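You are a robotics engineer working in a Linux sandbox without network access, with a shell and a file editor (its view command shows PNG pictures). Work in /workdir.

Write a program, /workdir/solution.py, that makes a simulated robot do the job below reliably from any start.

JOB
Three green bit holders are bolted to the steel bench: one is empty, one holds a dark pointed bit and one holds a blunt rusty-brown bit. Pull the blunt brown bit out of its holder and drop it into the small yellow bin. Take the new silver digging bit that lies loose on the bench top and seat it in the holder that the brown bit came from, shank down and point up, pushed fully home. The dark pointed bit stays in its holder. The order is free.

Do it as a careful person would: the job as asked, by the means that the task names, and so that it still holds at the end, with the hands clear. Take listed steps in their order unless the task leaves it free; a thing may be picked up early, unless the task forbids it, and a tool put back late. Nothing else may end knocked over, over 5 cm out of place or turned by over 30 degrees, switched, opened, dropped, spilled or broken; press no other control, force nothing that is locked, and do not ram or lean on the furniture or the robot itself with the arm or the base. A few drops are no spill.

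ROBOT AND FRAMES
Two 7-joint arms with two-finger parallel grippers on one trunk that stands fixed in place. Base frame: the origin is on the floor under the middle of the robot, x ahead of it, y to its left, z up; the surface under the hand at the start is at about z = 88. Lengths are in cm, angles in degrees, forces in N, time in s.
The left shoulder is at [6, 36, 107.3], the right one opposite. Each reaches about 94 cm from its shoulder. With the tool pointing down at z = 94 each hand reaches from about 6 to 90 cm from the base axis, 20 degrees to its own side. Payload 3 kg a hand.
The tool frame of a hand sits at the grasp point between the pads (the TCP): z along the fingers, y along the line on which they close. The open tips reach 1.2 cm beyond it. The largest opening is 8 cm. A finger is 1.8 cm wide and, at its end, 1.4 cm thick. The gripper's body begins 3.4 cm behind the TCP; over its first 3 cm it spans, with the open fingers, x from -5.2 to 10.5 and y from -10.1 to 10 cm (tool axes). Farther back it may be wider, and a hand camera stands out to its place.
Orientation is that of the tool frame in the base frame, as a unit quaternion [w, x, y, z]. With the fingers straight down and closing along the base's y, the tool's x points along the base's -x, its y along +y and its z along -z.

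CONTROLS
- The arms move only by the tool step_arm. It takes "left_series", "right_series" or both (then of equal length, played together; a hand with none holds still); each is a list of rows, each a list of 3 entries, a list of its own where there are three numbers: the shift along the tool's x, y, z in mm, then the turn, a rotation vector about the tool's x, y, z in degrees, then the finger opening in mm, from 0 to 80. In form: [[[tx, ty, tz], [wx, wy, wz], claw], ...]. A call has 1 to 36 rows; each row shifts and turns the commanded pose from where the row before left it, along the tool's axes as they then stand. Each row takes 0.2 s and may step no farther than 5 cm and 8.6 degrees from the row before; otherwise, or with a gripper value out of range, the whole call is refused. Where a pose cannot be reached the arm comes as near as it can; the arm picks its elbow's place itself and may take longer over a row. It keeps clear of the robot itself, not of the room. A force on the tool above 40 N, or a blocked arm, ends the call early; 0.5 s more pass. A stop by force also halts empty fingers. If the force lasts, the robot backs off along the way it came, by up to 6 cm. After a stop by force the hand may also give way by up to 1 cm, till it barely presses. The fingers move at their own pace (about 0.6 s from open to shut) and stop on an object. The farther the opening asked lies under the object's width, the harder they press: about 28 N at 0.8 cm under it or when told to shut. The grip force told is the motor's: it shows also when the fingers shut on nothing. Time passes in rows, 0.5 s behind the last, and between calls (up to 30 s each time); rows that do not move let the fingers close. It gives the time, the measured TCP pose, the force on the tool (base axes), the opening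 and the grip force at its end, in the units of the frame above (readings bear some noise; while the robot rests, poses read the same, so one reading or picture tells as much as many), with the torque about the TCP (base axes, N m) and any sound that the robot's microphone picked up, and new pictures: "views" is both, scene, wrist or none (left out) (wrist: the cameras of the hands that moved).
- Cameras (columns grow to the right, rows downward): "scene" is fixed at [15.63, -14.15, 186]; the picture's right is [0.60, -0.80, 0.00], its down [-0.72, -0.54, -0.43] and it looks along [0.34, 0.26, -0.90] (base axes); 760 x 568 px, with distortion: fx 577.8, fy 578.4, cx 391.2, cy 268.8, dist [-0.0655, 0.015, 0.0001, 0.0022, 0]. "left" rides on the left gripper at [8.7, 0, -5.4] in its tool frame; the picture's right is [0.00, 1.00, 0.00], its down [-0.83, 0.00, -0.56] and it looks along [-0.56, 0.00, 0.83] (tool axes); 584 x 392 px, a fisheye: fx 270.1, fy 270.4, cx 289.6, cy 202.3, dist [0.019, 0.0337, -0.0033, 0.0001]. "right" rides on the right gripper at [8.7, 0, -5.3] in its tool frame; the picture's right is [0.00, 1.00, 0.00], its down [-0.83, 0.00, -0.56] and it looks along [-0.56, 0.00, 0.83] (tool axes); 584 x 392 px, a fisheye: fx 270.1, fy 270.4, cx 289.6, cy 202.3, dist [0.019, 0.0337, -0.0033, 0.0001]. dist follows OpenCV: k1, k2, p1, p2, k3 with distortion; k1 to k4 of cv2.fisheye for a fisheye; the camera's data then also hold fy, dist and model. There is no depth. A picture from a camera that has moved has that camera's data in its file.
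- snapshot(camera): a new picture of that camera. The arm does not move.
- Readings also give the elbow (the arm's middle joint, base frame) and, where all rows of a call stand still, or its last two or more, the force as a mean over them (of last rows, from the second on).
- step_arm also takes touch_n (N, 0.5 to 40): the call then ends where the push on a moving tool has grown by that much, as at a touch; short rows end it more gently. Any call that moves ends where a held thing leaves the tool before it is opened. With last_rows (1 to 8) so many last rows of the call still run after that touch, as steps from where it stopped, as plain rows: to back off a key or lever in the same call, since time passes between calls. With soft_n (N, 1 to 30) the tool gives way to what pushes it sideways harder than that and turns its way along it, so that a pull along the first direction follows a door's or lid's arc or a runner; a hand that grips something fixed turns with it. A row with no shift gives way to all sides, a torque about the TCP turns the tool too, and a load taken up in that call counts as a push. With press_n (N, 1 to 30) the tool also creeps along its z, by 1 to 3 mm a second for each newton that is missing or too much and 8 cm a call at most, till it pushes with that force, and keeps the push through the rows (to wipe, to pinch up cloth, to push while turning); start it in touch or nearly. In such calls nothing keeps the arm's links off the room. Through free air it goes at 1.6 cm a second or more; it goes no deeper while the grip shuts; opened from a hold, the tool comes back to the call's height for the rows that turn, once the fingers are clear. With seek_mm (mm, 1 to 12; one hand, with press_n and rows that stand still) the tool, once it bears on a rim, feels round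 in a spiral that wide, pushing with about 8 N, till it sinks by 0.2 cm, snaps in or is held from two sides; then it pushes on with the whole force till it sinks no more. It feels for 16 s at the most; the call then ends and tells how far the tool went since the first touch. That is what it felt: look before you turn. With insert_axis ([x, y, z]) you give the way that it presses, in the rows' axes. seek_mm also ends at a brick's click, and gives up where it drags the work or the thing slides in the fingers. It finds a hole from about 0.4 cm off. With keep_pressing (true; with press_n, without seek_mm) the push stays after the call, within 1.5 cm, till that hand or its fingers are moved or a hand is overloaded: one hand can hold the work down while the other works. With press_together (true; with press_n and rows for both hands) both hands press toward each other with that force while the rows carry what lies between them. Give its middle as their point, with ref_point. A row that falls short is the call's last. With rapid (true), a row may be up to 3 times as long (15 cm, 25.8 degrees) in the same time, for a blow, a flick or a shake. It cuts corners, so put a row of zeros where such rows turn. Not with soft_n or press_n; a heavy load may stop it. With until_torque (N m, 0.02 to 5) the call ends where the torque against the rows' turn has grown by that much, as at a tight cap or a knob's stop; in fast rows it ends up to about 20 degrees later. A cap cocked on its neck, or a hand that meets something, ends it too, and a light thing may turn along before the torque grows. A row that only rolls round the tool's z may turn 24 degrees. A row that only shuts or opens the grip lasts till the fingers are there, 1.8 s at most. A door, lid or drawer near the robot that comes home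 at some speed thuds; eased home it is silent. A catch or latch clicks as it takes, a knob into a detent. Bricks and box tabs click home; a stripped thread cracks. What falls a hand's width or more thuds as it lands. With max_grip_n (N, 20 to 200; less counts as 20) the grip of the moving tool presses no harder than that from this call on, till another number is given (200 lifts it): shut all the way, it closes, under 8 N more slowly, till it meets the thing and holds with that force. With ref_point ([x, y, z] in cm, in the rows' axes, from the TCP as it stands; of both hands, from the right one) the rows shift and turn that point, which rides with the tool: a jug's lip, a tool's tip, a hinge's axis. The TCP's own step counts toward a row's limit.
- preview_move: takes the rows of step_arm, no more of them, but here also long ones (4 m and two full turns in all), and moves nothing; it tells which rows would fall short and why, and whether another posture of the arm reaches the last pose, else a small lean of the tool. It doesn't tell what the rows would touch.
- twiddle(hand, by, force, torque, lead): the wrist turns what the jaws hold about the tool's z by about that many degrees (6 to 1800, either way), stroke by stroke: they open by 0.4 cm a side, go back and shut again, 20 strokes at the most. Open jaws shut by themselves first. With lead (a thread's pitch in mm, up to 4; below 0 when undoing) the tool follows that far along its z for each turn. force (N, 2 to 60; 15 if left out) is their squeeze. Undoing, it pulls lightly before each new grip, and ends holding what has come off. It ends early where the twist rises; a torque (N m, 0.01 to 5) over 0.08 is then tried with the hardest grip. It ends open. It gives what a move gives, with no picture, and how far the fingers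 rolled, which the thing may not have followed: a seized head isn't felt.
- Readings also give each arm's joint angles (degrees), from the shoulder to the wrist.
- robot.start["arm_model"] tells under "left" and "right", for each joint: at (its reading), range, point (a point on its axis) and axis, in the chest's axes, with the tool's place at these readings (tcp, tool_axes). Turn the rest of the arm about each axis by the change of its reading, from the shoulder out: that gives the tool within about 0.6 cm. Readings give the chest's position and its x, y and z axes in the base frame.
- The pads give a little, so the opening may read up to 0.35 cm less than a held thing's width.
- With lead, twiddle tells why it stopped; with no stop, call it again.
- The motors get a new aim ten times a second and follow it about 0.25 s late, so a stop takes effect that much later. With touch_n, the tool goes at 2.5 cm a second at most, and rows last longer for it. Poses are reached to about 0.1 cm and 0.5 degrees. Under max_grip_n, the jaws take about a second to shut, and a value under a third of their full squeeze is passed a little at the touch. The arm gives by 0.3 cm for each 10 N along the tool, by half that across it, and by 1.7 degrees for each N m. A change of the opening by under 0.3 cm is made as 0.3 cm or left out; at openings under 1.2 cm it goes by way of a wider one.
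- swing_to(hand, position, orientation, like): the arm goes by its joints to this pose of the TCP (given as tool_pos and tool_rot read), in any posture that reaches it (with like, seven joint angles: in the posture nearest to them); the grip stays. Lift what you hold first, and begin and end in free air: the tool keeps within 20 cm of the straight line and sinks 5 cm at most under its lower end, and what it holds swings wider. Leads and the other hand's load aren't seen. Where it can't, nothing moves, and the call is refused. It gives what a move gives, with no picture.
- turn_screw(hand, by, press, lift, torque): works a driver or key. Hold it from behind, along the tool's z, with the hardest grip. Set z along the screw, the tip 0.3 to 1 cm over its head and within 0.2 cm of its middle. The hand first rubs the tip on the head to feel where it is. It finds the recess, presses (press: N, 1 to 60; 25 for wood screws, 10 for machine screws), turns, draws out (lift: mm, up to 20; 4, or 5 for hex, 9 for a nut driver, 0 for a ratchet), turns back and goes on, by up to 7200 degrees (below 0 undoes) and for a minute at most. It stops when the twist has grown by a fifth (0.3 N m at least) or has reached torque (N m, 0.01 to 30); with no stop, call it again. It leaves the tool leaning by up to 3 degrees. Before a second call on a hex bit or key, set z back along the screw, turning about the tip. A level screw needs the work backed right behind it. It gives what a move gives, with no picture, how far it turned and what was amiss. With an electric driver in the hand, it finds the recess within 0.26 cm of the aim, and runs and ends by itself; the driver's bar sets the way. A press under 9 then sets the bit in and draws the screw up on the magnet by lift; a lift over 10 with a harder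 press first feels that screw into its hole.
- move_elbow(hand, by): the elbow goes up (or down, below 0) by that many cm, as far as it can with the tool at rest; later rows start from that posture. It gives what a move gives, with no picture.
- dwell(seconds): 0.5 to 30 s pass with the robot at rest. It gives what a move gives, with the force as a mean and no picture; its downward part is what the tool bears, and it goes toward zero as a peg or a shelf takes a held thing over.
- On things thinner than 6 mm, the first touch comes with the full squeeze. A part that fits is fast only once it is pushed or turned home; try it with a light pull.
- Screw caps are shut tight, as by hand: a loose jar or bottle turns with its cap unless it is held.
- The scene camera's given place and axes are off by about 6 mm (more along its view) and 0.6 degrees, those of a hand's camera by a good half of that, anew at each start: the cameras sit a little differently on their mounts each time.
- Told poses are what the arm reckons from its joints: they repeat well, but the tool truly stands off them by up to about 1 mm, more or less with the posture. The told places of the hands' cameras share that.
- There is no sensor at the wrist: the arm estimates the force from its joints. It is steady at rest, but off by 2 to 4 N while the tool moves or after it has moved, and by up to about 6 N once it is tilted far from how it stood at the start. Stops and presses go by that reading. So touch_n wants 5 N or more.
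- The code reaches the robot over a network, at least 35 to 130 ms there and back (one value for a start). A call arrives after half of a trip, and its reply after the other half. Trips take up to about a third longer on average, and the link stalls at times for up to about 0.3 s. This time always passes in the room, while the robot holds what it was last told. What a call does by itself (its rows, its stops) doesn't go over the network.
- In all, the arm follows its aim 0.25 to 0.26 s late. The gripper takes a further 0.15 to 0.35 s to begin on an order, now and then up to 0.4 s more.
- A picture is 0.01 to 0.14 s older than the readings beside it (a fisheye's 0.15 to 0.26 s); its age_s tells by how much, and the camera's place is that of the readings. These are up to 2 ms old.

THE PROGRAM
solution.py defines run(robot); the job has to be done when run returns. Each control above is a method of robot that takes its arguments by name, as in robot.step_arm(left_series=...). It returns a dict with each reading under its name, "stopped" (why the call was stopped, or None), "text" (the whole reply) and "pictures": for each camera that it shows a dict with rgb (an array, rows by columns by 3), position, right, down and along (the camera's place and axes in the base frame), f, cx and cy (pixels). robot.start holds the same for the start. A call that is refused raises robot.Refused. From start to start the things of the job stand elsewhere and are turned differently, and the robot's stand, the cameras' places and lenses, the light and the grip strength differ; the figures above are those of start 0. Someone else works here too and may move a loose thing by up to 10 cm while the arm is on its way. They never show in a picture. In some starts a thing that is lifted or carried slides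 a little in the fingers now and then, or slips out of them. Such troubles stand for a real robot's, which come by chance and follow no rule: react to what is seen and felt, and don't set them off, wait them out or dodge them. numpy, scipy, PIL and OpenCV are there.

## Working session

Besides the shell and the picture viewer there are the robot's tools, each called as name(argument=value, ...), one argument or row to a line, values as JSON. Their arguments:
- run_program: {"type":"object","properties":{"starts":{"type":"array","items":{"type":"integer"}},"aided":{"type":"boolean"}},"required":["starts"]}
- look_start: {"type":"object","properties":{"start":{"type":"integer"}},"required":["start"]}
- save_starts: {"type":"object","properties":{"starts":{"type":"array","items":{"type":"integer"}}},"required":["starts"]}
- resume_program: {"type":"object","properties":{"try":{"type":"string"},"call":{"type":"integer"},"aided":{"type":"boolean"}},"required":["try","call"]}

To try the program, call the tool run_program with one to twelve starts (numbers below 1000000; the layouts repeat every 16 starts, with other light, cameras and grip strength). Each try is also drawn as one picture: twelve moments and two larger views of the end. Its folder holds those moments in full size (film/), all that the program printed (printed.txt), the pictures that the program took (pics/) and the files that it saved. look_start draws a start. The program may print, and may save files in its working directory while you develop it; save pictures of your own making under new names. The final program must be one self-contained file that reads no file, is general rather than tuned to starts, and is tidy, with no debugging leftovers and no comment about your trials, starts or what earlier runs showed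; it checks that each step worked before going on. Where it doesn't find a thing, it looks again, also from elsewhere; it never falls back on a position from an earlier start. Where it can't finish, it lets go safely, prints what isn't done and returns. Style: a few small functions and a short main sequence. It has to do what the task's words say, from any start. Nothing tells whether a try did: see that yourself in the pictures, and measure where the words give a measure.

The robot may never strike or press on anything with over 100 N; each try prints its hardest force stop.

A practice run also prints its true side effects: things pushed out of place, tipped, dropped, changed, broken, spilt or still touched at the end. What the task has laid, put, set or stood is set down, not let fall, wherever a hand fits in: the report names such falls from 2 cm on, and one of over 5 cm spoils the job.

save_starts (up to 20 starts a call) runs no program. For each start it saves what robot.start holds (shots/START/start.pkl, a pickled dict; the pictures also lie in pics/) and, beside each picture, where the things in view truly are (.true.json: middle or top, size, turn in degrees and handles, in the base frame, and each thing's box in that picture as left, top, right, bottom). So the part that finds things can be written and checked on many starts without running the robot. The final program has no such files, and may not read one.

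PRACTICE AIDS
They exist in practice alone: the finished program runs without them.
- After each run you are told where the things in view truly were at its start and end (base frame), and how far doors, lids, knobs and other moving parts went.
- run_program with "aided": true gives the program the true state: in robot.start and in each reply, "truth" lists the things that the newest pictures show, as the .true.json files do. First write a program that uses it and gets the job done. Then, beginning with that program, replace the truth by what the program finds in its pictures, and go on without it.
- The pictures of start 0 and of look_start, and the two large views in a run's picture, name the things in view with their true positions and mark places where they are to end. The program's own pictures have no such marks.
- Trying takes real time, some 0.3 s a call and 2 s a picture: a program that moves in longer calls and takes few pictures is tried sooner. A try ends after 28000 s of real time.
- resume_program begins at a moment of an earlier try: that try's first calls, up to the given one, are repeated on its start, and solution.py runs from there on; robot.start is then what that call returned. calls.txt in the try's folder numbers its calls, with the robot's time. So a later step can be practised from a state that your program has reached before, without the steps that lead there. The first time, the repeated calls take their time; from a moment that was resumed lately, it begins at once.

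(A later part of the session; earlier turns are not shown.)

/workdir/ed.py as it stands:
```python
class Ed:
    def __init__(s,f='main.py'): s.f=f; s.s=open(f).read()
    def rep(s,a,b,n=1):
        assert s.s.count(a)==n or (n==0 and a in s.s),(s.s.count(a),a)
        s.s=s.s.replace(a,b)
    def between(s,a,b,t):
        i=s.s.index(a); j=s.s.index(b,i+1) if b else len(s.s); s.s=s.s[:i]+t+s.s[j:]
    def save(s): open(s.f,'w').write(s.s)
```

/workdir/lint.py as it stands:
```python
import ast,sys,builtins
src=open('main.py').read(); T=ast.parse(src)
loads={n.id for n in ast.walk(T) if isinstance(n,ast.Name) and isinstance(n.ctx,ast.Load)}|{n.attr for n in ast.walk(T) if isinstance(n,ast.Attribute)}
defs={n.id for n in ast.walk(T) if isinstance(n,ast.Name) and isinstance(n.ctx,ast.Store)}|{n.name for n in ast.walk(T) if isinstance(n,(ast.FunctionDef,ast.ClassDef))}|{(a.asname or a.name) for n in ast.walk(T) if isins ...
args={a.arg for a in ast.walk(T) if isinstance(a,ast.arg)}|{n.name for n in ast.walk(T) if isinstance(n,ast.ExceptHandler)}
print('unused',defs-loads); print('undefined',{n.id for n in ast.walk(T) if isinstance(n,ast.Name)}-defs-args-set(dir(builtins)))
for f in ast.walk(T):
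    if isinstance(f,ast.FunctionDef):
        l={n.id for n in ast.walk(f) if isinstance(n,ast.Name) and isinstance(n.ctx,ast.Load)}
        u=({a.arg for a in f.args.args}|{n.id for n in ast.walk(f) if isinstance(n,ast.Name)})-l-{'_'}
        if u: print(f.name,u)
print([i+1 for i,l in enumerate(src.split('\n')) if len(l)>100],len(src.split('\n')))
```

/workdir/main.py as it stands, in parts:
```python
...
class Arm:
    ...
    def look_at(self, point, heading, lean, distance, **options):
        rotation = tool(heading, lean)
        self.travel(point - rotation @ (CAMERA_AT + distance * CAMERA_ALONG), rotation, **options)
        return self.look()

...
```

```bash
cd /workdir && python3 - <<'EOF'
from ed import Ed
e=Ed()
e.rep('def look_at(self, point, heading, lean, distance, **options):','def look_at(self, point, heading, lean, distance):')
e.rep('CAMERA_ALONG), rotation, **options)','CAMERA_ALONG), rotation)')
e.rep('''    pics = [arm.look_at(mouth, *view) for view in''','''    pics = [arm.look_at(mouth + 3 * Z if again else mouth, *view) for view in''')
e.save()
EOF
python3 lint.py; cp main.py main_v7.py; cp main.py solution.py
```

```text
unused {'_', '__init__', 'run'}
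undefined set()
[] 823
```

run_program(
  starts=[600000,611105,622210,633315,644420,655525,666630,677735,688840,699945,711050,722155],
)

```text
start 600000: the program ran to its end; ended at 197 s after 107 calls; force stops 0; side effects: none; picture: runs/022_start600000/film.png
truly, at the start (base frame, cm): first bit holder middle [33.0, 7.0, 90.4], turned 90.0 degrees; blunt digging bit middle [33.0, 7.0, 92.4], turned 90.0 degrees; swarf bin middle [64.7, 21.2, 91.7], turned 171.0 degrees; new digging bit middle [54.0, -13.9, 89.6], turned -180.0 degrees; rivet press crank middle [45.0, -26.9, 110.3], turned to 0.0 degrees (shut 0.0, open 1130.0); third tooth nut middle [52.0, 22.0, 94.0], turned to 45.0 degrees (shut -1080.0, open 60.0); second tooth nut middle [52.0, 10.0, 94.0], turned to 45.0 degrees (shut -1080.0, open 60.0); part-worn digging bit middle [33.0, 15.5, 93.0], turned 90.0 degrees; headed boom pin middle [34.0, -10.0, 95.7], slid to 0.0 (shut 0.0, open 1.2); first tooth nut middle [52.0, -2.0, 94.0], turned to 45.0 degrees (shut -1080.0, open 60.0); new spark plug middle [58.0, 40.0, 90.8], turned 90.0 degrees; rivet press ram middle [45.0, -32.0, 98.0], slid to 0.0 (shut 0.0, open 2.6); new oil filter middle [71.0, 47.0, 92.4], turned 90.0 degrees; joining pin middle [71.0, -20.0, 90.9], slid to 0.0 (shut 0.0, open 1.0)
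truly, at the end (base frame, cm): first bit holder middle [33.0, 7.0, 90.4], turned 90.0 degrees; blunt digging bit middle [64.1, 20.4, 91.6], turned 75.0 degrees; swarf bin middle [64.7, 21.2, 91.7], turned 171.0 degrees; new digging bit middle [33.0, 7.0, 93.3], turned 90.0 degrees; arbor press lever middle [44.4, -58.2, 134.4], turned to -0.0 degrees (shut 0.0, open 110.0); rivet press crank middle [45.0, -26.9, 110.3], turned to 0.0 degrees (shut 0.0, open 1130.0); rivet press ram middle [45.0, -32.0, 98.0], slid to 0.0 (shut 0.0, open 2.6); arbor press ram middle [52.0, -64.0, 114.2], slid to -0.0 (shut 0.0, open 7.0)
truly, parts that move: rivet press crank turns from 0 (shut) to 1130 (open) degrees: 0 at the start, 0 to 0 on the way, 0 at the end; third tooth nut turns from -1080 (shut) to 60 (open) degrees: 45 at the start, 45 to 45 on the way, 45 at the end; second tooth nut turns from -1080 (shut) to 60 (open) degrees: 45 at the start, 45 to 45 on the way, 45 at the end; headed boom pin slides from 0 (shut) to 12 (open) mm: 0 at the start, 0 to 0 on the way, 0 at the end; first tooth nut turns from -1080 (shut) to 60 (open) degrees: 45 at the start, 45 to 45 on the way, 45 at the end; rivet press ram slides from 0 (shut) to 26 (open) mm: 0 at the start, 0 to 0 on the way, 0 at the end; joining pin slides from 0 (shut) to 10 (open) mm: 0 at the start, 0 to 0 on the way, 0 at the end; arbor press lever turns from 0 (shut) to 110 (open) degrees: -0 at the start, -0 to -0 on the way, -0 at the end
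Done.

start 611105: the program ran to its end; ended at 203 s after 107 calls; force stops 0; side effects: none; picture: runs/022_start611105/film.png
truly, at the start (base frame, cm): first bit holder middle [33.0, 2.0, 90.4], turned 90.0 degrees; blunt digging bit middle [33.0, 2.0, 92.4], turned 90.0 degrees; swarf bin middle [79.6, 3.0, 91.7], turned 48.0 degrees; new digging bit middle [54.0, -18.9, 89.6], turned -180.0 degrees; rivet press crank middle [45.0, -31.9, 110.3], turned to 0.0 degrees (shut 0.0, open 1130.0); rivet press ram middle [45.0, -37.0, 98.0], slid to 0.0 (shut 0.0, open 2.6); third tooth nut middle [52.0, 17.0, 94.0], turned to 45.0 degrees (shut -1080.0, open 60.0); second tooth nut middle [52.0, 5.0, 94.0], turned to 45.0 degrees (shut -1080.0, open 60.0); headed boom pin middle [34.0, -15.0, 95.7], slid to 0.0 (shut 0.0, open 1.2); first tooth nut middle [52.0, -7.0, 94.0], turned to 45.0 degrees (shut -1080.0, open 60.0); arbor press lever middle [44.4, -63.2, 134.4], turned to -0.0 degrees (shut 0.0, open 110.0); part-worn digging bit middle [33.0, 10.5, 93.0], turned 90.0 degrees; new spark plug middle [58.0, 35.0, 90.8], turned 90.0 degrees; joining pin middle [71.0, -25.0, 90.9], slid to 0.0 (shut 0.0, open 1.0); joining link middle [71.0, -25.0, 89.8], turned 90.0 degrees; hub bearing middle [69.0, -43.0, 93.3], slid to 0.0 (shut 0.0, open 1.5)
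truly, at the end (base frame, cm): first bit holder middle [33.0, 2.0, 90.4], turned 90.0 degrees; blunt digging bit middle [74.9, 2.9, 90.0], turned 48.0 degrees; swarf bin middle [79.4, 3.2, 91.7], turned 48.0 degrees; new digging bit middle [33.0, 2.0, 93.3], turned 90.0 degrees; rivet press crank middle [45.0, -31.9, 110.3], turned to 0.0 degrees (shut 0.0, open 1130.0); arbor press lever middle [44.4, -63.2, 134.4], turned to -0.0 degrees (shut 0.0, open 110.0); headed boom pin middle [34.0, -15.0, 95.7], slid to 0.0 (shut 0.0, open 1.2)
truly, parts that move: rivet press crank turns from 0 (shut) to 1130 (open) degrees: 0 at the start, 0 to 0 on the way, 0 at the end; rivet press ram slides from 0 (shut) to 26 (open) mm: 0 at the start, 0 to 0 on the way, 0 at the end; third tooth nut turns from -1080 (shut) to 60 (open) degrees: 45 at the start, 45 to 45 on the way, 45 at the end; second tooth nut turns from -1080 (shut) to 60 (open) degrees: 45 at the start, 45 to 45 on the way, 45 at the end; headed boom pin slides from 0 (shut) to 12 (open) mm: 0 at the start, 0 to 0 on the way, 0 at the end; first tooth nut turns from -1080 (shut) to 60 (open) degrees: 45 at the start, 45 to 45 on the way, 45 at the end; arbor press lever turns from 0 (shut) to 110 (open) degrees: -0 at the start, -0 to -0 on the way, -0 at the end; joining pin slides from 0 (shut) to 10 (open) mm: 0 at the start, 0 to 0 on the way, 0 at the end
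Done.

start 622210: the program ran to its end; ended at 188 s after 107 calls; force stops 0; side effects: none; picture: runs/022_start622210/film.png
truly, at the start (base frame, cm): first bit holder middle [33.0, 12.0, 90.4], turned 90.0 degrees; blunt digging bit middle [33.0, 12.0, 92.4], turned 90.0 degrees; swarf bin middle [73.1, 26.0, 91.7], turned -142.0 degrees; new digging bit middle [54.0, -8.9, 89.6], turned -180.0 degrees; rivet press crank middle [45.0, -21.9, 110.3], turned to 0.0 degrees (shut 0.0, open 1130.0); first tooth nut middle [52.0, 3.0, 94.0], turned to 45.0 degrees (shut -1080.0, open 60.0); third tooth nut middle [52.0, 27.0, 94.0], turned to 45.0 degrees (shut -1080.0, open 60.0); headed boom pin middle [34.0, -5.0, 95.7], slid to 0.0 (shut 0.0, open 1.2); rivet press ram middle [45.0, -27.0, 98.0], slid to 0.0 (shut 0.0, open 2.6); second tooth nut middle [52.0, 15.0, 94.0], turned to 45.0 degrees (shut -1080.0, open 60.0); new spark plug middle [58.0, 45.0, 90.8], turned 90.0 degrees; joining pin middle [71.0, -15.0, 90.9], slid to 0.0 (shut 0.0, open 1.0); joining link middle [71.0, -15.0, 89.8], turned 90.0 degrees; used oil filter middle [55.0, 67.5, 98.9], turned 90.0 degrees; new oil filter middle [71.0, 52.0, 92.4], turned 90.0 degrees; part-worn digging bit middle [33.0, 20.5, 93.0], turned 90.0 degrees
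truly, at the end (base frame, cm): first bit holder middle [33.0, 12.0, 90.4], turned 90.0 degrees; blunt digging bit middle [73.7, 25.3, 91.6], turned 79.0 degrees; swarf bin middle [73.1, 26.0, 91.7], turned -142.0 degrees; new digging bit middle [33.0, 12.0, 93.3], turned 91.0 degrees; arbor press lever middle [44.4, -53.2, 134.4], turned to -0.0 degrees (shut 0.0, open 110.0); rivet press crank middle [45.0, -21.9, 110.3], turned to 0.0 degrees (shut 0.0, open 1130.0); arbor press ram middle [52.0, -59.0, 114.2], slid to -0.0 (shut 0.0, open 7.0); rivet press ram middle [45.0, -27.0, 98.0], slid to 0.0 (shut 0.0, open 2.6)
truly, parts that move: rivet press crank turns from 0 (shut) to 1130 (open) degrees: 0 at the start, 0 to 0 on the way, 0 at the end; first tooth nut turns from -1080 (shut) to 60 (open) degrees: 45 at the start, 45 to 45 on the way, 45 at the end; third tooth nut turns from -1080 (shut) to 60 (open) degrees: 45 at the start, 45 to 45 on the way, 45 at the end; headed boom pin slides from 0 (shut) to 12 (open) mm: 0 at the start, 0 to 0 on the way, 0 at the end; rivet press ram slides from 0 (shut) to 26 (open) mm: 0 at the start, 0 to 0 on the way, 0 at the end; second tooth nut turns from -1080 (shut) to 60 (open) degrees: 45 at the start, 45 to 45 on the way, 45 at the end; joining pin slides from 0 (shut) to 10 (open) mm: 0 at the start, 0 to 0 on the way, 0 at the end; bench engine starter handle slides from 0 (shut) to 600 (open) mm: -0 at the start, -0 to -0 on the way, -0 at the end
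Done.

start 633315: the program ran to its end; ended at 202 s after 107 calls; force stops 0; side effects: none; picture: runs/022_start633315/film.png
truly, at the start (base frame, cm): first bit holder middle [38.0, 7.0, 90.4], turned 90.0 degrees; blunt digging bit middle [38.0, 7.0, 92.4], turned 90.0 degrees; swarf bin middle [81.8, -4.4, 91.7], turned 162.0 degrees; new digging bit middle [59.0, -13.9, 89.6], turned -180.0 degrees; rivet press crank middle [50.0, -26.9, 110.3], turned to 0.0 degrees (shut 0.0, open 1130.0); rivet press ram middle [50.0, -32.0, 98.0], slid to 0.0 (shut 0.0, open 2.6); third tooth nut middle [57.0, 22.0, 94.0], turned to 45.0 degrees (shut -1080.0, open 60.0); headed boom pin middle [39.0, -10.0, 95.7], slid to 0.0 (shut 0.0, open 1.2); second tooth nut middle [57.0, 10.0, 94.0], turned to 45.0 degrees (shut -1080.0, open 60.0); part-worn digging bit middle [38.0, 15.5, 93.0], turned 90.0 degrees; arbor press lever middle [49.4, -58.2, 134.4], turned to -0.0 degrees (shut 0.0, open 110.0); first tooth nut middle [57.0, -2.0, 94.0], turned to 45.0 degrees (shut -1080.0, open 60.0); hub bearing middle [74.0, -38.0, 93.3], slid to 0.0 (shut 0.0, open 1.5); joining pin middle [76.0, -20.0, 90.9], slid to 0.0 (shut 0.0, open 1.0); arbor press ram middle [57.0, -64.0, 114.2], slid to -0.0 (shut 0.0, open 7.0); joining link middle [76.0, -20.0, 89.8], turned 90.0 degrees
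truly, at the end (base frame, cm): first bit holder middle [38.0, 7.0, 90.4], turned 90.0 degrees; blunt digging bit middle [81.1, -0.2, 90.0], turned -100.0 degrees; swarf bin middle [81.3, -4.2, 91.7], turned 163.0 degrees; new digging bit middle [38.0, 7.0, 93.3], turned 91.0 degrees; arbor press lever middle [49.4, -58.2, 134.4], turned to -0.0 degrees (shut 0.0, open 110.0); rivet press crank middle [50.0, -26.9, 110.3], turned to 0.0 degrees (shut 0.0, open 1130.0); rivet press ram middle [50.0, -32.0, 98.0], slid to 0.0 (shut 0.0, open 2.6); arbor press ram middle [57.0, -64.0, 114.2], slid to -0.0 (shut 0.0, open 7.0)
truly, parts that move: rivet press crank turns from 0 (shut) to 1130 (open) degrees: 0 at the start, 0 to 0 on the way, 0 at the end; rivet press ram slides from 0 (shut) to 26 (open) mm: 0 at the start, 0 to 0 on the way, 0 at the end; third tooth nut turns from -1080 (shut) to 60 (open) degrees: 45 at the start, 45 to 45 on the way, 45 at the end; headed boom pin slides from 0 (shut) to 12 (open) mm: 0 at the start, 0 to 0 on the way, 0 at the end; second tooth nut turns from -1080 (shut) to 60 (open) degrees: 45 at the start, 45 to 45 on the way, 45 at the end; arbor press lever turns from 0 (shut) to 110 (open) degrees: -0 at the start, -0 to -0 on the way, -0 at the end; first tooth nut turns from -1080 (shut) to 60 (open) degrees: 45 at the start, 45 to 45 on the way, 45 at the end; hub bearing slides from 0 (shut) to 15 (open) mm: 0 at the start, 0 to 0 on the way, 0 at the end
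Done.

start 644420: the program ran to its end; ended at 202 s after 110 calls; force stops 0; side effects: none; picture: runs/022_start644420/film.png
truly, at the start (base frame, cm): first bit holder middle [33.0, 7.0, 90.4], turned 90.0 degrees; blunt digging bit middle [33.0, 7.0, 92.4], turned 90.0 degrees; swarf bin middle [68.0, -2.1, 91.7], turned 165.0 degrees; new digging bit middle [54.0, -13.9, 89.6], turned -180.0 degrees; rivet press crank middle [45.0, -26.9, 110.3], turned to 0.0 degrees (shut 0.0, open 1130.0); rivet press ram middle [45.0, -32.0, 98.0], slid to 0.0 (shut 0.0, open 2.6); third tooth nut middle [52.0, 22.0, 94.0], turned to 45.0 degrees (shut -1080.0, open 60.0); hub bearing middle [69.0, -38.0, 93.3], slid to 0.0 (shut 0.0, open 1.5); joining pin middle [71.0, -20.0, 90.9], slid to 0.0 (shut 0.0, open 1.0); new spark plug middle [58.0, 40.0, 90.8], turned 90.0 degrees; idler hub middle [69.0, -38.0, 90.2], turned 90.0 degrees; joining link middle [71.0, -20.0, 89.8], turned 90.0 degrees; second tooth nut middle [52.0, 10.0, 94.0], turned to 45.0 degrees (shut -1080.0, open 60.0); arbor press lever middle [44.4, -58.2, 134.4], turned to -0.0 degrees (shut 0.0, open 110.0); new oil filter middle [71.0, 47.0, 92.4], turned 90.0 degrees; arbor press ram middle [52.0, -64.0, 114.2], slid to -0.0 (shut 0.0, open 7.0)
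truly, at the end (base frame, cm): first bit holder middle [33.0, 7.0, 90.4], turned 90.0 degrees; blunt digging bit middle [67.3, -2.9, 91.6], turned 57.0 degrees; swarf bin middle [68.0, -2.1, 91.7], turned 165.0 degrees; new digging bit middle [33.0, 7.0, 93.3], turned 90.0 degrees; arbor press lever middle [44.4, -58.2, 134.4], turned to -0.0 degrees (shut 0.0, open 110.0); rivet press crank middle [45.0, -26.9, 110.3], turned to 0.0 degrees (shut 0.0, open 1130.0); rivet press ram middle [45.0, -32.0, 98.0], slid to 0.0 (shut 0.0, open 2.6); arbor press ram middle [52.0, -64.0, 114.2], slid to -0.0 (shut 0.0, open 7.0)
truly, parts that move: rivet press crank turns from 0 (shut) to 1130 (open) degrees: 0 at the start, 0 to 0 on the way, 0 at the end; rivet press ram slides from 0 (shut) to 26 (open) mm: 0 at the start, 0 to 0 on the way, 0 at the end; third tooth nut turns from -1080 (shut) to 60 (open) degrees: 45 at the start, 45 to 45 on the way, 45 at the end; hub bearing slides from 0 (shut) to 15 (open) mm: 0 at the start, 0 to 0 on the way, 0 at the end; joining pin slides from 0 (shut) to 10 (open) mm: 0 at the start, 0 to 0 on the way, 0 at the end; second tooth nut turns from -1080 (shut) to 60 (open) degrees: 45 at the start, 45 to 45 on the way, 45 at the end; arbor press lever turns from 0 (shut) to 110 (open) degrees: -0 at the start, -0 to -0 on the way, -0 at the end; arbor press ram slides from 0 (shut) to 70 (open) mm: -0 at the start, -0 to -0 on the way, -0 at the end
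Done.

start 655525: the program ran to its end; ended at 195 s after 110 calls; force stops 0; side effects: none; picture: runs/022_start655525/film.png
truly, at the start (base frame, cm): first bit holder middle [33.0, 12.0, 90.4], turned 90.0 degrees; blunt digging bit middle [33.0, 12.0, 92.4], turned 90.0 degrees; swarf bin middle [79.0, 4.7, 91.7], turned -57.0 degrees; new digging bit middle [54.0, -8.9, 89.6], turned -180.0 degrees; rivet press crank middle [45.0, -21.9, 110.3], turned to 0.0 degrees (shut 0.0, open 1130.0); third tooth nut middle [52.0, 27.0, 94.0], turned to 45.0 degrees (shut -1080.0, open 60.0); second tooth nut middle [52.0, 15.0, 94.0], turned to 45.0 degrees (shut -1080.0, open 60.0); part-worn digging bit middle [33.0, 20.5, 93.0], turned 90.0 degrees; hub bearing middle [69.0, -33.0, 93.3], slid to 0.0 (shut 0.0, open 1.5); joining pin middle [71.0, -15.0, 90.9], slid to 0.0 (shut 0.0, open 1.0); rivet press ram middle [45.0, -27.0, 98.0], slid to 0.0 (shut 0.0, open 2.6); joining link middle [71.0, -15.0, 89.8], turned 90.0 degrees; idler hub middle [69.0, -33.0, 90.2], turned 90.0 degrees; first tooth nut middle [52.0, 3.0, 94.0], turned to 45.0 degrees (shut -1080.0, open 60.0); new spark plug middle [58.0, 45.0, 90.8], turned 90.0 degrees; arbor press lever middle [44.4, -53.2, 134.4], turned to -0.0 degrees (shut 0.0, open 110.0)
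truly, at the end (base frame, cm): first bit holder middle [33.0, 12.0, 90.4], turned 90.0 degrees; blunt digging bit middle [76.7, 2.3, 89.9], turned -96.0 degrees; swarf bin middle [78.8, 4.9, 91.7], turned -58.0 degrees; new digging bit middle [33.0, 12.0, 93.3], turned 91.0 degrees; arbor press lever middle [44.4, -53.2, 134.4], turned to -0.0 degrees (shut 0.0, open 110.0); rivet press crank middle [45.0, -21.9, 110.3], turned to 0.0 degrees (shut 0.0, open 1130.0); arbor press ram middle [52.0, -59.0, 114.2], slid to -0.0 (shut 0.0, open 7.0); part-worn digging bit middle [33.0, 20.5, 93.0], turned 90.0 degrees
truly, parts that move: rivet press crank turns from 0 (shut) to 1130 (open) degrees: 0 at the start, 0 to 0 on the way, 0 at the end; third tooth nut turns from -1080 (shut) to 60 (open) degrees: 45 at the start, 45 to 45 on the way, 45 at the end; second tooth nut turns from -1080 (shut) to 60 (open) degrees: 45 at the start, 45 to 45 on the way, 45 at the end; hub bearing slides from 0 (shut) to 15 (open) mm: 0 at the start, 0 to 0 on the way, 0 at the end; joining pin slides from 0 (shut) to 10 (open) mm: 0 at the start, 0 to 0 on the way, 0 at the end; rivet press ram slides from 0 (shut) to 26 (open) mm: 0 at the start, 0 to 0 on the way, 0 at the end; first tooth nut turns from -1080 (shut) to 60 (open) degrees: 45 at the start, 45 to 45 on the way, 45 at the end; arbor press lever turns from 0 (shut) to 110 (open) degrees: -0 at the start, -0 to -0 on the way, -0 at the end
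Done.

start 666630: the program ran to its end; ended at 200 s after 107 calls; force stops 0; side effects: none; picture: runs/022_start666630/film.png
truly, at the start (base frame, cm): first bit holder middle [38.0, 7.0, 90.4], turned 90.0 degrees; blunt digging bit middle [38.0, 7.0, 92.4], turned 90.0 degrees; swarf bin middle [81.7, 20.1, 91.7], turned 72.0 degrees; new digging bit middle [59.0, -13.9, 89.6], turned -180.0 degrees; rivet press crank middle [50.0, -26.9, 110.3], turned to 0.0 degrees (shut 0.0, open 1130.0); first tooth nut middle [57.0, -2.0, 94.0], turned to 45.0 degrees (shut -1080.0, open 60.0); headed boom pin middle [39.0, -10.0, 95.7], slid to 0.0 (shut 0.0, open 1.2); rivet press ram middle [50.0, -32.0, 98.0], slid to 0.0 (shut 0.0, open 2.6); third tooth nut middle [57.0, 22.0, 94.0], turned to 45.0 degrees (shut -1080.0, open 60.0); second tooth nut middle [57.0, 10.0, 94.0], turned to 45.0 degrees (shut -1080.0, open 60.0); joining pin middle [76.0, -20.0, 90.9], slid to 0.0 (shut 0.0, open 1.0); joining link middle [76.0, -20.0, 89.8], turned 90.0 degrees; new spark plug middle [63.0, 40.0, 90.8], turned 90.0 degrees; hub bearing middle [74.0, -38.0, 93.3], slid to 0.0 (shut 0.0, open 1.5); part-worn digging bit middle [38.0, 15.5, 93.0], turned 90.0 degrees; used oil filter middle [60.0, 62.5, 98.9], turned 90.0 degrees
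truly, at the end (base frame, cm): first bit holder middle [38.0, 7.0, 90.4], turned 90.0 degrees; blunt digging bit middle [79.1, 20.1, 89.9], turned 71.0 degrees; swarf bin middle [81.4, 20.2, 91.7], turned 71.0 degrees; new digging bit middle [38.0, 7.0, 93.3], turned 90.0 degrees; arbor press lever middle [49.4, -58.2, 134.4], turned to -0.0 degrees (shut 0.0, open 110.0); rivet press crank middle [50.0, -26.9, 110.3], turned to 0.0 degrees (shut 0.0, open 1130.0); arbor press ram middle [57.0, -64.0, 114.2], slid to -0.0 (shut 0.0, open 7.0)
truly, parts that move: rivet press crank turns from 0 (shut) to 1130 (open) degrees: 0 at the start, 0 to 0 on the way, 0 at the end; first tooth nut turns from -1080 (shut) to 60 (open) degrees: 45 at the start, 45 to 45 on the way, 45 at the end; headed boom pin slides from 0 (shut) to 12 (open) mm: 0 at the start, 0 to 0 on the way, 0 at the end; rivet press ram slides from 0 (shut) to 26 (open) mm: 0 at the start, 0 to 0 on the way, 0 at the end; third tooth nut turns from -1080 (shut) to 60 (open) degrees: 45 at the start, 45 to 45 on the way, 45 at the end; second tooth nut turns from -1080 (shut) to 60 (open) degrees: 45 at the start, 45 to 45 on the way, 45 at the end; joining pin slides from 0 (shut) to 10 (open) mm: 0 at the start, 0 to 0 on the way, 0 at the end; hub bearing slides from 0 (shut) to 15 (open) mm: 0 at the start, 0 to 0 on the way, 0 at the end
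Done.

start 677735: the program ran to its end; ended at 191 s after 107 calls; force stops 0; side effects: none; picture: runs/022_start677735/film.png
truly, at the start (base frame, cm): first bit holder middle [38.0, 7.0, 90.4], turned 90.0 degrees; blunt digging bit middle [38.0, 7.0, 92.4], turned 90.0 degrees; swarf bin middle [83.5, 15.9, 91.7], turned -100.0 degrees; new digging bit middle [59.0, -13.9, 89.6], turned -180.0 degrees; rivet press crank middle [50.0, -26.9, 110.3], turned to 0.0 degrees (shut 0.0, open 1130.0); third tooth nut middle [57.0, 22.0, 94.0], turned to 45.0 degrees (shut -1080.0, open 60.0); second tooth nut middle [57.0, 10.0, 94.0], turned to 45.0 degrees (shut -1080.0, open 60.0); part-worn digging bit middle [38.0, 15.5, 93.0], turned 90.0 degrees; rivet press ram middle [50.0, -32.0, 98.0], slid to 0.0 (shut 0.0, open 2.6); new spark plug middle [63.0, 40.0, 90.8], turned 90.0 degrees; headed boom pin middle [39.0, -10.0, 95.7], slid to 0.0 (shut 0.0, open 1.2); first tooth nut middle [57.0, -2.0, 94.0], turned to 45.0 degrees (shut -1080.0, open 60.0); new oil filter middle [76.0, 47.0, 92.4], turned 90.0 degrees; used oil filter middle [60.0, 62.5, 98.9], turned 90.0 degrees; joining pin middle [76.0, -20.0, 90.9], slid to 0.0 (shut 0.0, open 1.0); joining link middle [76.0, -20.0, 89.8], turned 90.0 degrees
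truly, at the end (base frame, cm): first bit holder middle [38.0, 7.0, 90.4], turned 90.0 degrees; blunt digging bit middle [81.4, 16.9, 90.0], turned 78.0 degrees; swarf bin middle [83.3, 15.9, 91.7], turned -100.0 degrees; new digging bit middle [38.0, 7.0, 93.3], turned 90.0 degrees; arbor press lever middle [49.4, -58.2, 134.4], turned to -0.0 degrees (shut 0.0, open 110.0); rivet press crank middle [50.0, -26.9, 110.3], turned to 0.0 degrees (shut 0.0, open 1130.0); rivet press ram middle [50.0, -32.0, 98.0], slid to 0.0 (shut 0.0, open 2.6); arbor press ram middle [57.0, -64.0, 114.2], slid to -0.0 (shut 0.0, open 7.0)
truly, parts that move: rivet press crank turns from 0 (shut) to 1130 (open) degrees: 0 at the start, 0 to 0 on the way, 0 at the end; third tooth nut turns from -1080 (shut) to 60 (open) degrees: 45 at the start, 45 to 45 on the way, 45 at the end; second tooth nut turns from -1080 (shut) to 60 (open) degrees: 45 at the start, 45 to 45 on the way, 45 at the end; rivet press ram slides from 0 (shut) to 26 (open) mm: 0 at the start, 0 to 0 on the way, 0 at the end; headed boom pin slides from 0 (shut) to 12 (open) mm: 0 at the start, 0 to 0 on the way, 0 at the end; first tooth nut turns from -1080 (shut) to 60 (open) degrees: 45 at the start, 45 to 45 on the way, 45 at the end; joining pin slides from 0 (shut) to 10 (open) mm: 0 at the start, 0 to 0 on the way, 0 at the end; arbor press lever turns from 0 (shut) to 110 (open) degrees: -0 at the start, -0 to -0 on the way, -0 at the end
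Done.

start 688840: the program ran to its end; ended at 198 s after 107 calls; force stops 0; side effects: none; picture: runs/022_start688840/film.png
truly, at the start (base frame, cm): first bit holder middle [33.0, 7.0, 90.4], turned 90.0 degrees; blunt digging bit middle [33.0, 7.0, 92.4], turned 90.0 degrees; swarf bin middle [76.9, 4.3, 91.7], turned 157.0 degrees; new digging bit middle [54.0, -13.9, 89.6], turned -180.0 degrees; rivet press crank middle [45.0, -26.9, 110.3], turned to 0.0 degrees (shut 0.0, open 1130.0); rivet press ram middle [45.0, -32.0, 98.0], slid to 0.0 (shut 0.0, open 2.6); third tooth nut middle [52.0, 22.0, 94.0], turned to 45.0 degrees (shut -1080.0, open 60.0); joining pin middle [71.0, -20.0, 90.9], slid to 0.0 (shut 0.0, open 1.0); second tooth nut middle [52.0, 10.0, 94.0], turned to 45.0 degrees (shut -1080.0, open 60.0); first tooth nut middle [52.0, -2.0, 94.0], turned to 45.0 degrees (shut -1080.0, open 60.0); joining link middle [71.0, -20.0, 89.8], turned 90.0 degrees; hub bearing middle [69.0, -38.0, 93.3], slid to 0.0 (shut 0.0, open 1.5); headed boom pin middle [34.0, -10.0, 95.7], slid to 0.0 (shut 0.0, open 1.2); idler hub middle [69.0, -38.0, 90.2], turned 90.0 degrees; new spark plug middle [58.0, 40.0, 90.8], turned 90.0 degrees; new oil filter middle [71.0, 47.0, 92.4], turned 90.0 degrees
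truly, at the end (base frame, cm): first bit holder middle [33.0, 7.0, 90.4], turned 90.0 degrees; blunt digging bit middle [75.3, 4.5, 90.0], turned 65.0 degrees; swarf bin middle [76.6, 4.5, 91.7], turned 157.0 degrees; new digging bit middle [33.0, 7.0, 93.3], turned 90.0 degrees; arbor press lever middle [44.4, -58.2, 134.4], turned to -0.0 degrees (shut 0.0, open 110.0); rivet press crank middle [45.0, -26.9, 110.3], turned to 0.0 degrees (shut 0.0, open 1130.0); arbor press ram middle [52.0, -64.0, 114.2], slid to -0.0 (shut 0.0, open 7.0)
truly, parts that move: rivet press crank turns from 0 (shut) to 1130 (open) degrees: 0 at the start, 0 to 0 on the way, 0 at the end; rivet press ram slides from 0 (shut) to 26 (open) mm: 0 at the start, 0 to 0 on the way, 0 at the end; third tooth nut turns from -1080 (shut) to 60 (open) degrees: 45 at the start, 45 to 45 on the way, 45 at the end; joining pin slides from 0 (shut) to 10 (open) mm: 0 at the start, 0 to 0 on the way, 0 at the end; second tooth nut turns from -1080 (shut) to 60 (open) degrees: 45 at the start, 45 to 45 on the way, 45 at the end; first tooth nut turns from -1080 (shut) to 60 (open) degrees: 45 at the start, 45 to 45 on the way, 45 at the end; hub bearing slides from 0 (shut) to 15 (open) mm: 0 at the start, 0 to 0 on the way, 0 at the end; headed boom pin slides from 0 (shut) to 12 (open) mm: 0 at the start, 0 to 0 on the way, 0 at the end
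Done.

start 699945: the program ran to its end; ended at 189 s after 107 calls; force stops 0; side effects: none; picture: runs/022_start699945/film.png
truly, at the start (base frame, cm): first bit holder middle [33.0, 7.0, 90.4], turned 90.0 degrees; blunt digging bit middle [33.0, 7.0, 92.4], turned 90.0 degrees; swarf bin middle [69.2, 11.6, 91.7], turned 116.0 degrees; new digging bit middle [54.0, -13.9, 89.6], turned -180.0 degrees; rivet press crank middle [45.0, -26.9, 110.3], turned to 0.0 degrees (shut 0.0, open 1130.0); third tooth nut middle [52.0, 22.0, 94.0], turned to 45.0 degrees (shut -1080.0, open 60.0); new spark plug middle [58.0, 40.0, 90.8], turned 90.0 degrees; second tooth nut middle [52.0, 10.0, 94.0], turned to 45.0 degrees (shut -1080.0, open 60.0); headed boom pin middle [34.0, -10.0, 95.7], slid to 0.0 (shut 0.0, open 1.2); part-worn digging bit middle [33.0, 15.5, 93.0], turned 90.0 degrees; rivet press ram middle [45.0, -32.0, 98.0], slid to 0.0 (shut 0.0, open 2.6); first tooth nut middle [52.0, -2.0, 94.0], turned to 45.0 degrees (shut -1080.0, open 60.0); new oil filter middle [71.0, 47.0, 92.4], turned 90.0 degrees; used oil filter middle [55.0, 62.5, 98.9], turned 90.0 degrees; bench engine starter handle middle [68.8, 69.4, 110.5], slid to -0.0 (shut 0.0, open 60.0); joining pin middle [71.0, -20.0, 90.9], slid to 0.0 (shut 0.0, open 1.0)
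truly, at the end (base frame, cm): first bit holder middle [33.0, 7.0, 90.4], turned 90.0 degrees; blunt digging bit middle [68.5, 11.7, 91.6], turned 69.0 degrees; swarf bin middle [69.2, 11.6, 91.7], turned 115.0 degrees; new digging bit middle [33.0, 7.0, 93.3], turned 90.0 degrees; arbor press lever middle [44.4, -58.2, 134.4], turned to -0.0 degrees (shut 0.0, open 110.0); rivet press crank middle [45.0, -26.9, 110.3], turned to 0.0 degrees (shut 0.0, open 1130.0); arbor press ram middle [52.0, -64.0, 114.2], slid to -0.0 (shut 0.0, open 7.0)
truly, parts that move: rivet press crank turns from 0 (shut) to 1130 (open) degrees: 0 at the start, 0 to 0 on the way, 0 at the end; third tooth nut turns from -1080 (shut) to 60 (open) degrees: 45 at the start, 45 to 45 on the way, 45 at the end; second tooth nut turns from -1080 (shut) to 60 (open) degrees: 45 at the start, 45 to 45 on the way, 45 at the end; headed boom pin slides from 0 (shut) to 12 (open) mm: 0 at the start, 0 to 0 on the way, 0 at the end; rivet press ram slides from 0 (shut) to 26 (open) mm: 0 at the start, 0 to 0 on the way, 0 at the end; first tooth nut turns from -1080 (shut) to 60 (open) degrees: 45 at the start, 45 to 45 on the way, 45 at the end; bench engine starter handle slides from 0 (shut) to 600 (open) mm: -0 at the start, -0 to -0 on the way, -0 at the end; joining pin slides from 0 (shut) to 10 (open) mm: 0 at the start, 0 to 0 on the way, 0 at the end
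Done.

start 711050: the program ran to its end; ended at 200 s after 107 calls; force stops 0; side effects: none; picture: runs/022_start711050/film.png
truly, at the start (base frame, cm): first bit holder middle [33.0, 2.0, 90.4], turned 90.0 degrees; blunt digging bit middle [33.0, 2.0, 92.4], turned 90.0 degrees; swarf bin middle [76.5, 3.7, 91.7], turned 15.0 degrees; new digging bit middle [54.0, -18.9, 89.6], turned -180.0 degrees; rivet press crank middle [45.0, -31.9, 110.3], turned to 0.0 degrees (shut 0.0, open 1130.0); hub bearing middle [69.0, -43.0, 93.3], slid to 0.0 (shut 0.0, open 1.5); third tooth nut middle [52.0, 17.0, 94.0], turned to 45.0 degrees (shut -1080.0, open 60.0); arbor press lever middle [44.4, -63.2, 134.4], turned to -0.0 degrees (shut 0.0, open 110.0); idler hub middle [69.0, -43.0, 90.2], turned 90.0 degrees; joining pin middle [71.0, -25.0, 90.9], slid to 0.0 (shut 0.0, open 1.0); arbor press ram middle [52.0, -69.0, 114.2], slid to -0.0 (shut 0.0, open 7.0); new spark plug middle [58.0, 35.0, 90.8], turned 90.0 degrees; new oil filter middle [71.0, 42.0, 92.4], turned 90.0 degrees; joining link middle [71.0, -25.0, 89.8], turned 90.0 degrees; second tooth nut middle [52.0, 5.0, 94.0], turned to 45.0 degrees (shut -1080.0, open 60.0); first tooth nut middle [52.0, -7.0, 94.0], turned to 45.0 degrees (shut -1080.0, open 60.0)
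truly, at the end (base frame, cm): first bit holder middle [33.0, 2.0, 90.4], turned 90.0 degrees; blunt digging bit middle [75.2, 6.6, 89.9], turned 76.0 degrees; swarf bin middle [76.3, 3.7, 91.7], turned 15.0 degrees; new digging bit middle [33.0, 2.0, 93.3], turned 90.0 degrees; rivet press crank middle [45.0, -31.9, 110.3], turned to 0.0 degrees (shut 0.0, open 1130.0); arbor press lever middle [44.4, -63.2, 134.4], turned to -0.0 degrees (shut 0.0, open 110.0); rivet press ram middle [45.0, -37.0, 98.0], slid to 0.0 (shut 0.0, open 2.6); headed boom pin middle [34.0, -15.0, 95.7], slid to 0.0 (shut 0.0, open 1.2)
truly, parts that move: rivet press crank turns from 0 (shut) to 1130 (open) degrees: 0 at the start, 0 to 0 on the way, 0 at the end; hub bearing slides from 0 (shut) to 15 (open) mm: 0 at the start, 0 to 0 on the way, 0 at the end; third tooth nut turns from -1080 (shut) to 60 (open) degrees: 45 at the start, 45 to 45 on the way, 45 at the end; arbor press lever turns from 0 (shut) to 110 (open) degrees: -0 at the start, -0 to -0 on the way, -0 at the end; joining pin slides from 0 (shut) to 10 (open) mm: 0 at the start, 0 to 0 on the way, 0 at the end; arbor press ram slides from 0 (shut) to 70 (open) mm: -0 at the start, -0 to -0 on the way, -0 at the end; second tooth nut turns from -1080 (shut) to 60 (open) degrees: 45 at the start, 45 to 45 on the way, 45 at the end; first tooth nut turns from -1080 (shut) to 60 (open) degrees: 45 at the start, 45 to 45 on the way, 45 at the end
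Done.

start 722155: the program ran to its end; ended at 190 s after 107 calls; force stops 0; side effects: none; picture: runs/022_start722155/film.png
truly, at the start (base frame, cm): first bit holder middle [33.0, 12.0, 90.4], turned 90.0 degrees; blunt digging bit middle [33.0, 12.0, 92.4], turned 90.0 degrees; swarf bin middle [69.6, 18.0, 91.7], turned 76.0 degrees; new digging bit middle [54.0, -8.9, 89.6], turned -180.0 degrees; rivet press crank middle [45.0, -21.9, 110.3], turned to 0.0 degrees (shut 0.0, open 1130.0); third tooth nut middle [52.0, 27.0, 94.0], turned to 45.0 degrees (shut -1080.0, open 60.0); new spark plug middle [58.0, 45.0, 90.8], turned 90.0 degrees; first tooth nut middle [52.0, 3.0, 94.0], turned to 45.0 degrees (shut -1080.0, open 60.0); second tooth nut middle [52.0, 15.0, 94.0], turned to 45.0 degrees (shut -1080.0, open 60.0); headed boom pin middle [34.0, -5.0, 95.7], slid to 0.0 (shut 0.0, open 1.2); new oil filter middle [71.0, 52.0, 92.4], turned 90.0 degrees; part-worn digging bit middle [33.0, 20.5, 93.0], turned 90.0 degrees; joining pin middle [71.0, -15.0, 90.9], slid to 0.0 (shut 0.0, open 1.0); used oil filter middle [55.0, 67.5, 98.9], turned 90.0 degrees; joining link middle [71.0, -15.0, 89.8], turned 90.0 degrees; hub bearing middle [69.0, -33.0, 93.3], slid to 0.0 (shut 0.0, open 1.5)
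truly, at the end (base frame, cm): first bit holder middle [33.0, 12.0, 90.4], turned 90.0 degrees; blunt digging bit middle [69.1, 18.1, 91.6], turned 75.0 degrees; swarf bin middle [69.6, 18.0, 91.7], turned 76.0 degrees; new digging bit middle [33.0, 12.0, 93.3], turned 90.0 degrees; arbor press lever middle [44.4, -53.2, 134.4], turned to -0.0 degrees (shut 0.0, open 110.0); rivet press crank middle [45.0, -21.9, 110.3], turned to 0.0 degrees (shut 0.0, open 1130.0); arbor press ram middle [52.0, -59.0, 114.2], slid to -0.0 (shut 0.0, open 7.0); rivet press ram middle [45.0, -27.0, 98.0], slid to 0.0 (shut 0.0, open 2.6)
truly, parts that move: rivet press crank turns from 0 (shut) to 1130 (open) degrees: 0 at the start, 0 to 0 on the way, 0 at the end; third tooth nut turns from -1080 (shut) to 60 (open) degrees: 45 at the start, 45 to 45 on the way, 45 at the end; first tooth nut turns from -1080 (shut) to 60 (open) degrees: 45 at the start, 45 to 45 on the way, 45 at the end; second tooth nut turns from -1080 (shut) to 60 (open) degrees: 45 at the start, 45 to 45 on the way, 45 at the end; headed boom pin slides from 0 (shut) to 12 (open) mm: 0 at the start, 0 to 0 on the way, 0 at the end; joining pin slides from 0 (shut) to 10 (open) mm: 0 at the start, 0 to 0 on the way, 0 at the end; hub bearing slides from 0 (shut) to 15 (open) mm: 0 at the start, 0 to 0 on the way, 0 at the end; bench engine starter handle slides from 0 (shut) to 600 (open) mm: -0 at the start, -0 to -0 on the way, -0 at the end
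Done.
```

```bash
cd /workdir && cmp solution.py main.py && python3 lint.py; wc -l solution.py; ls runs | tail -20
```

```text
unused {'run', '_', '__init__'}
undefined set()
[] 823
822 solution.py
019_start27
020_start22
020_start23
020_start28
020_start29
020_start30
020_start31
021_start22
022_start600000
022_start611105
022_start622210
022_start633315
022_start644420
022_start655525
022_start666630
022_start677735
022_start688840
022_start699945
022_start711050
022_start722155
```

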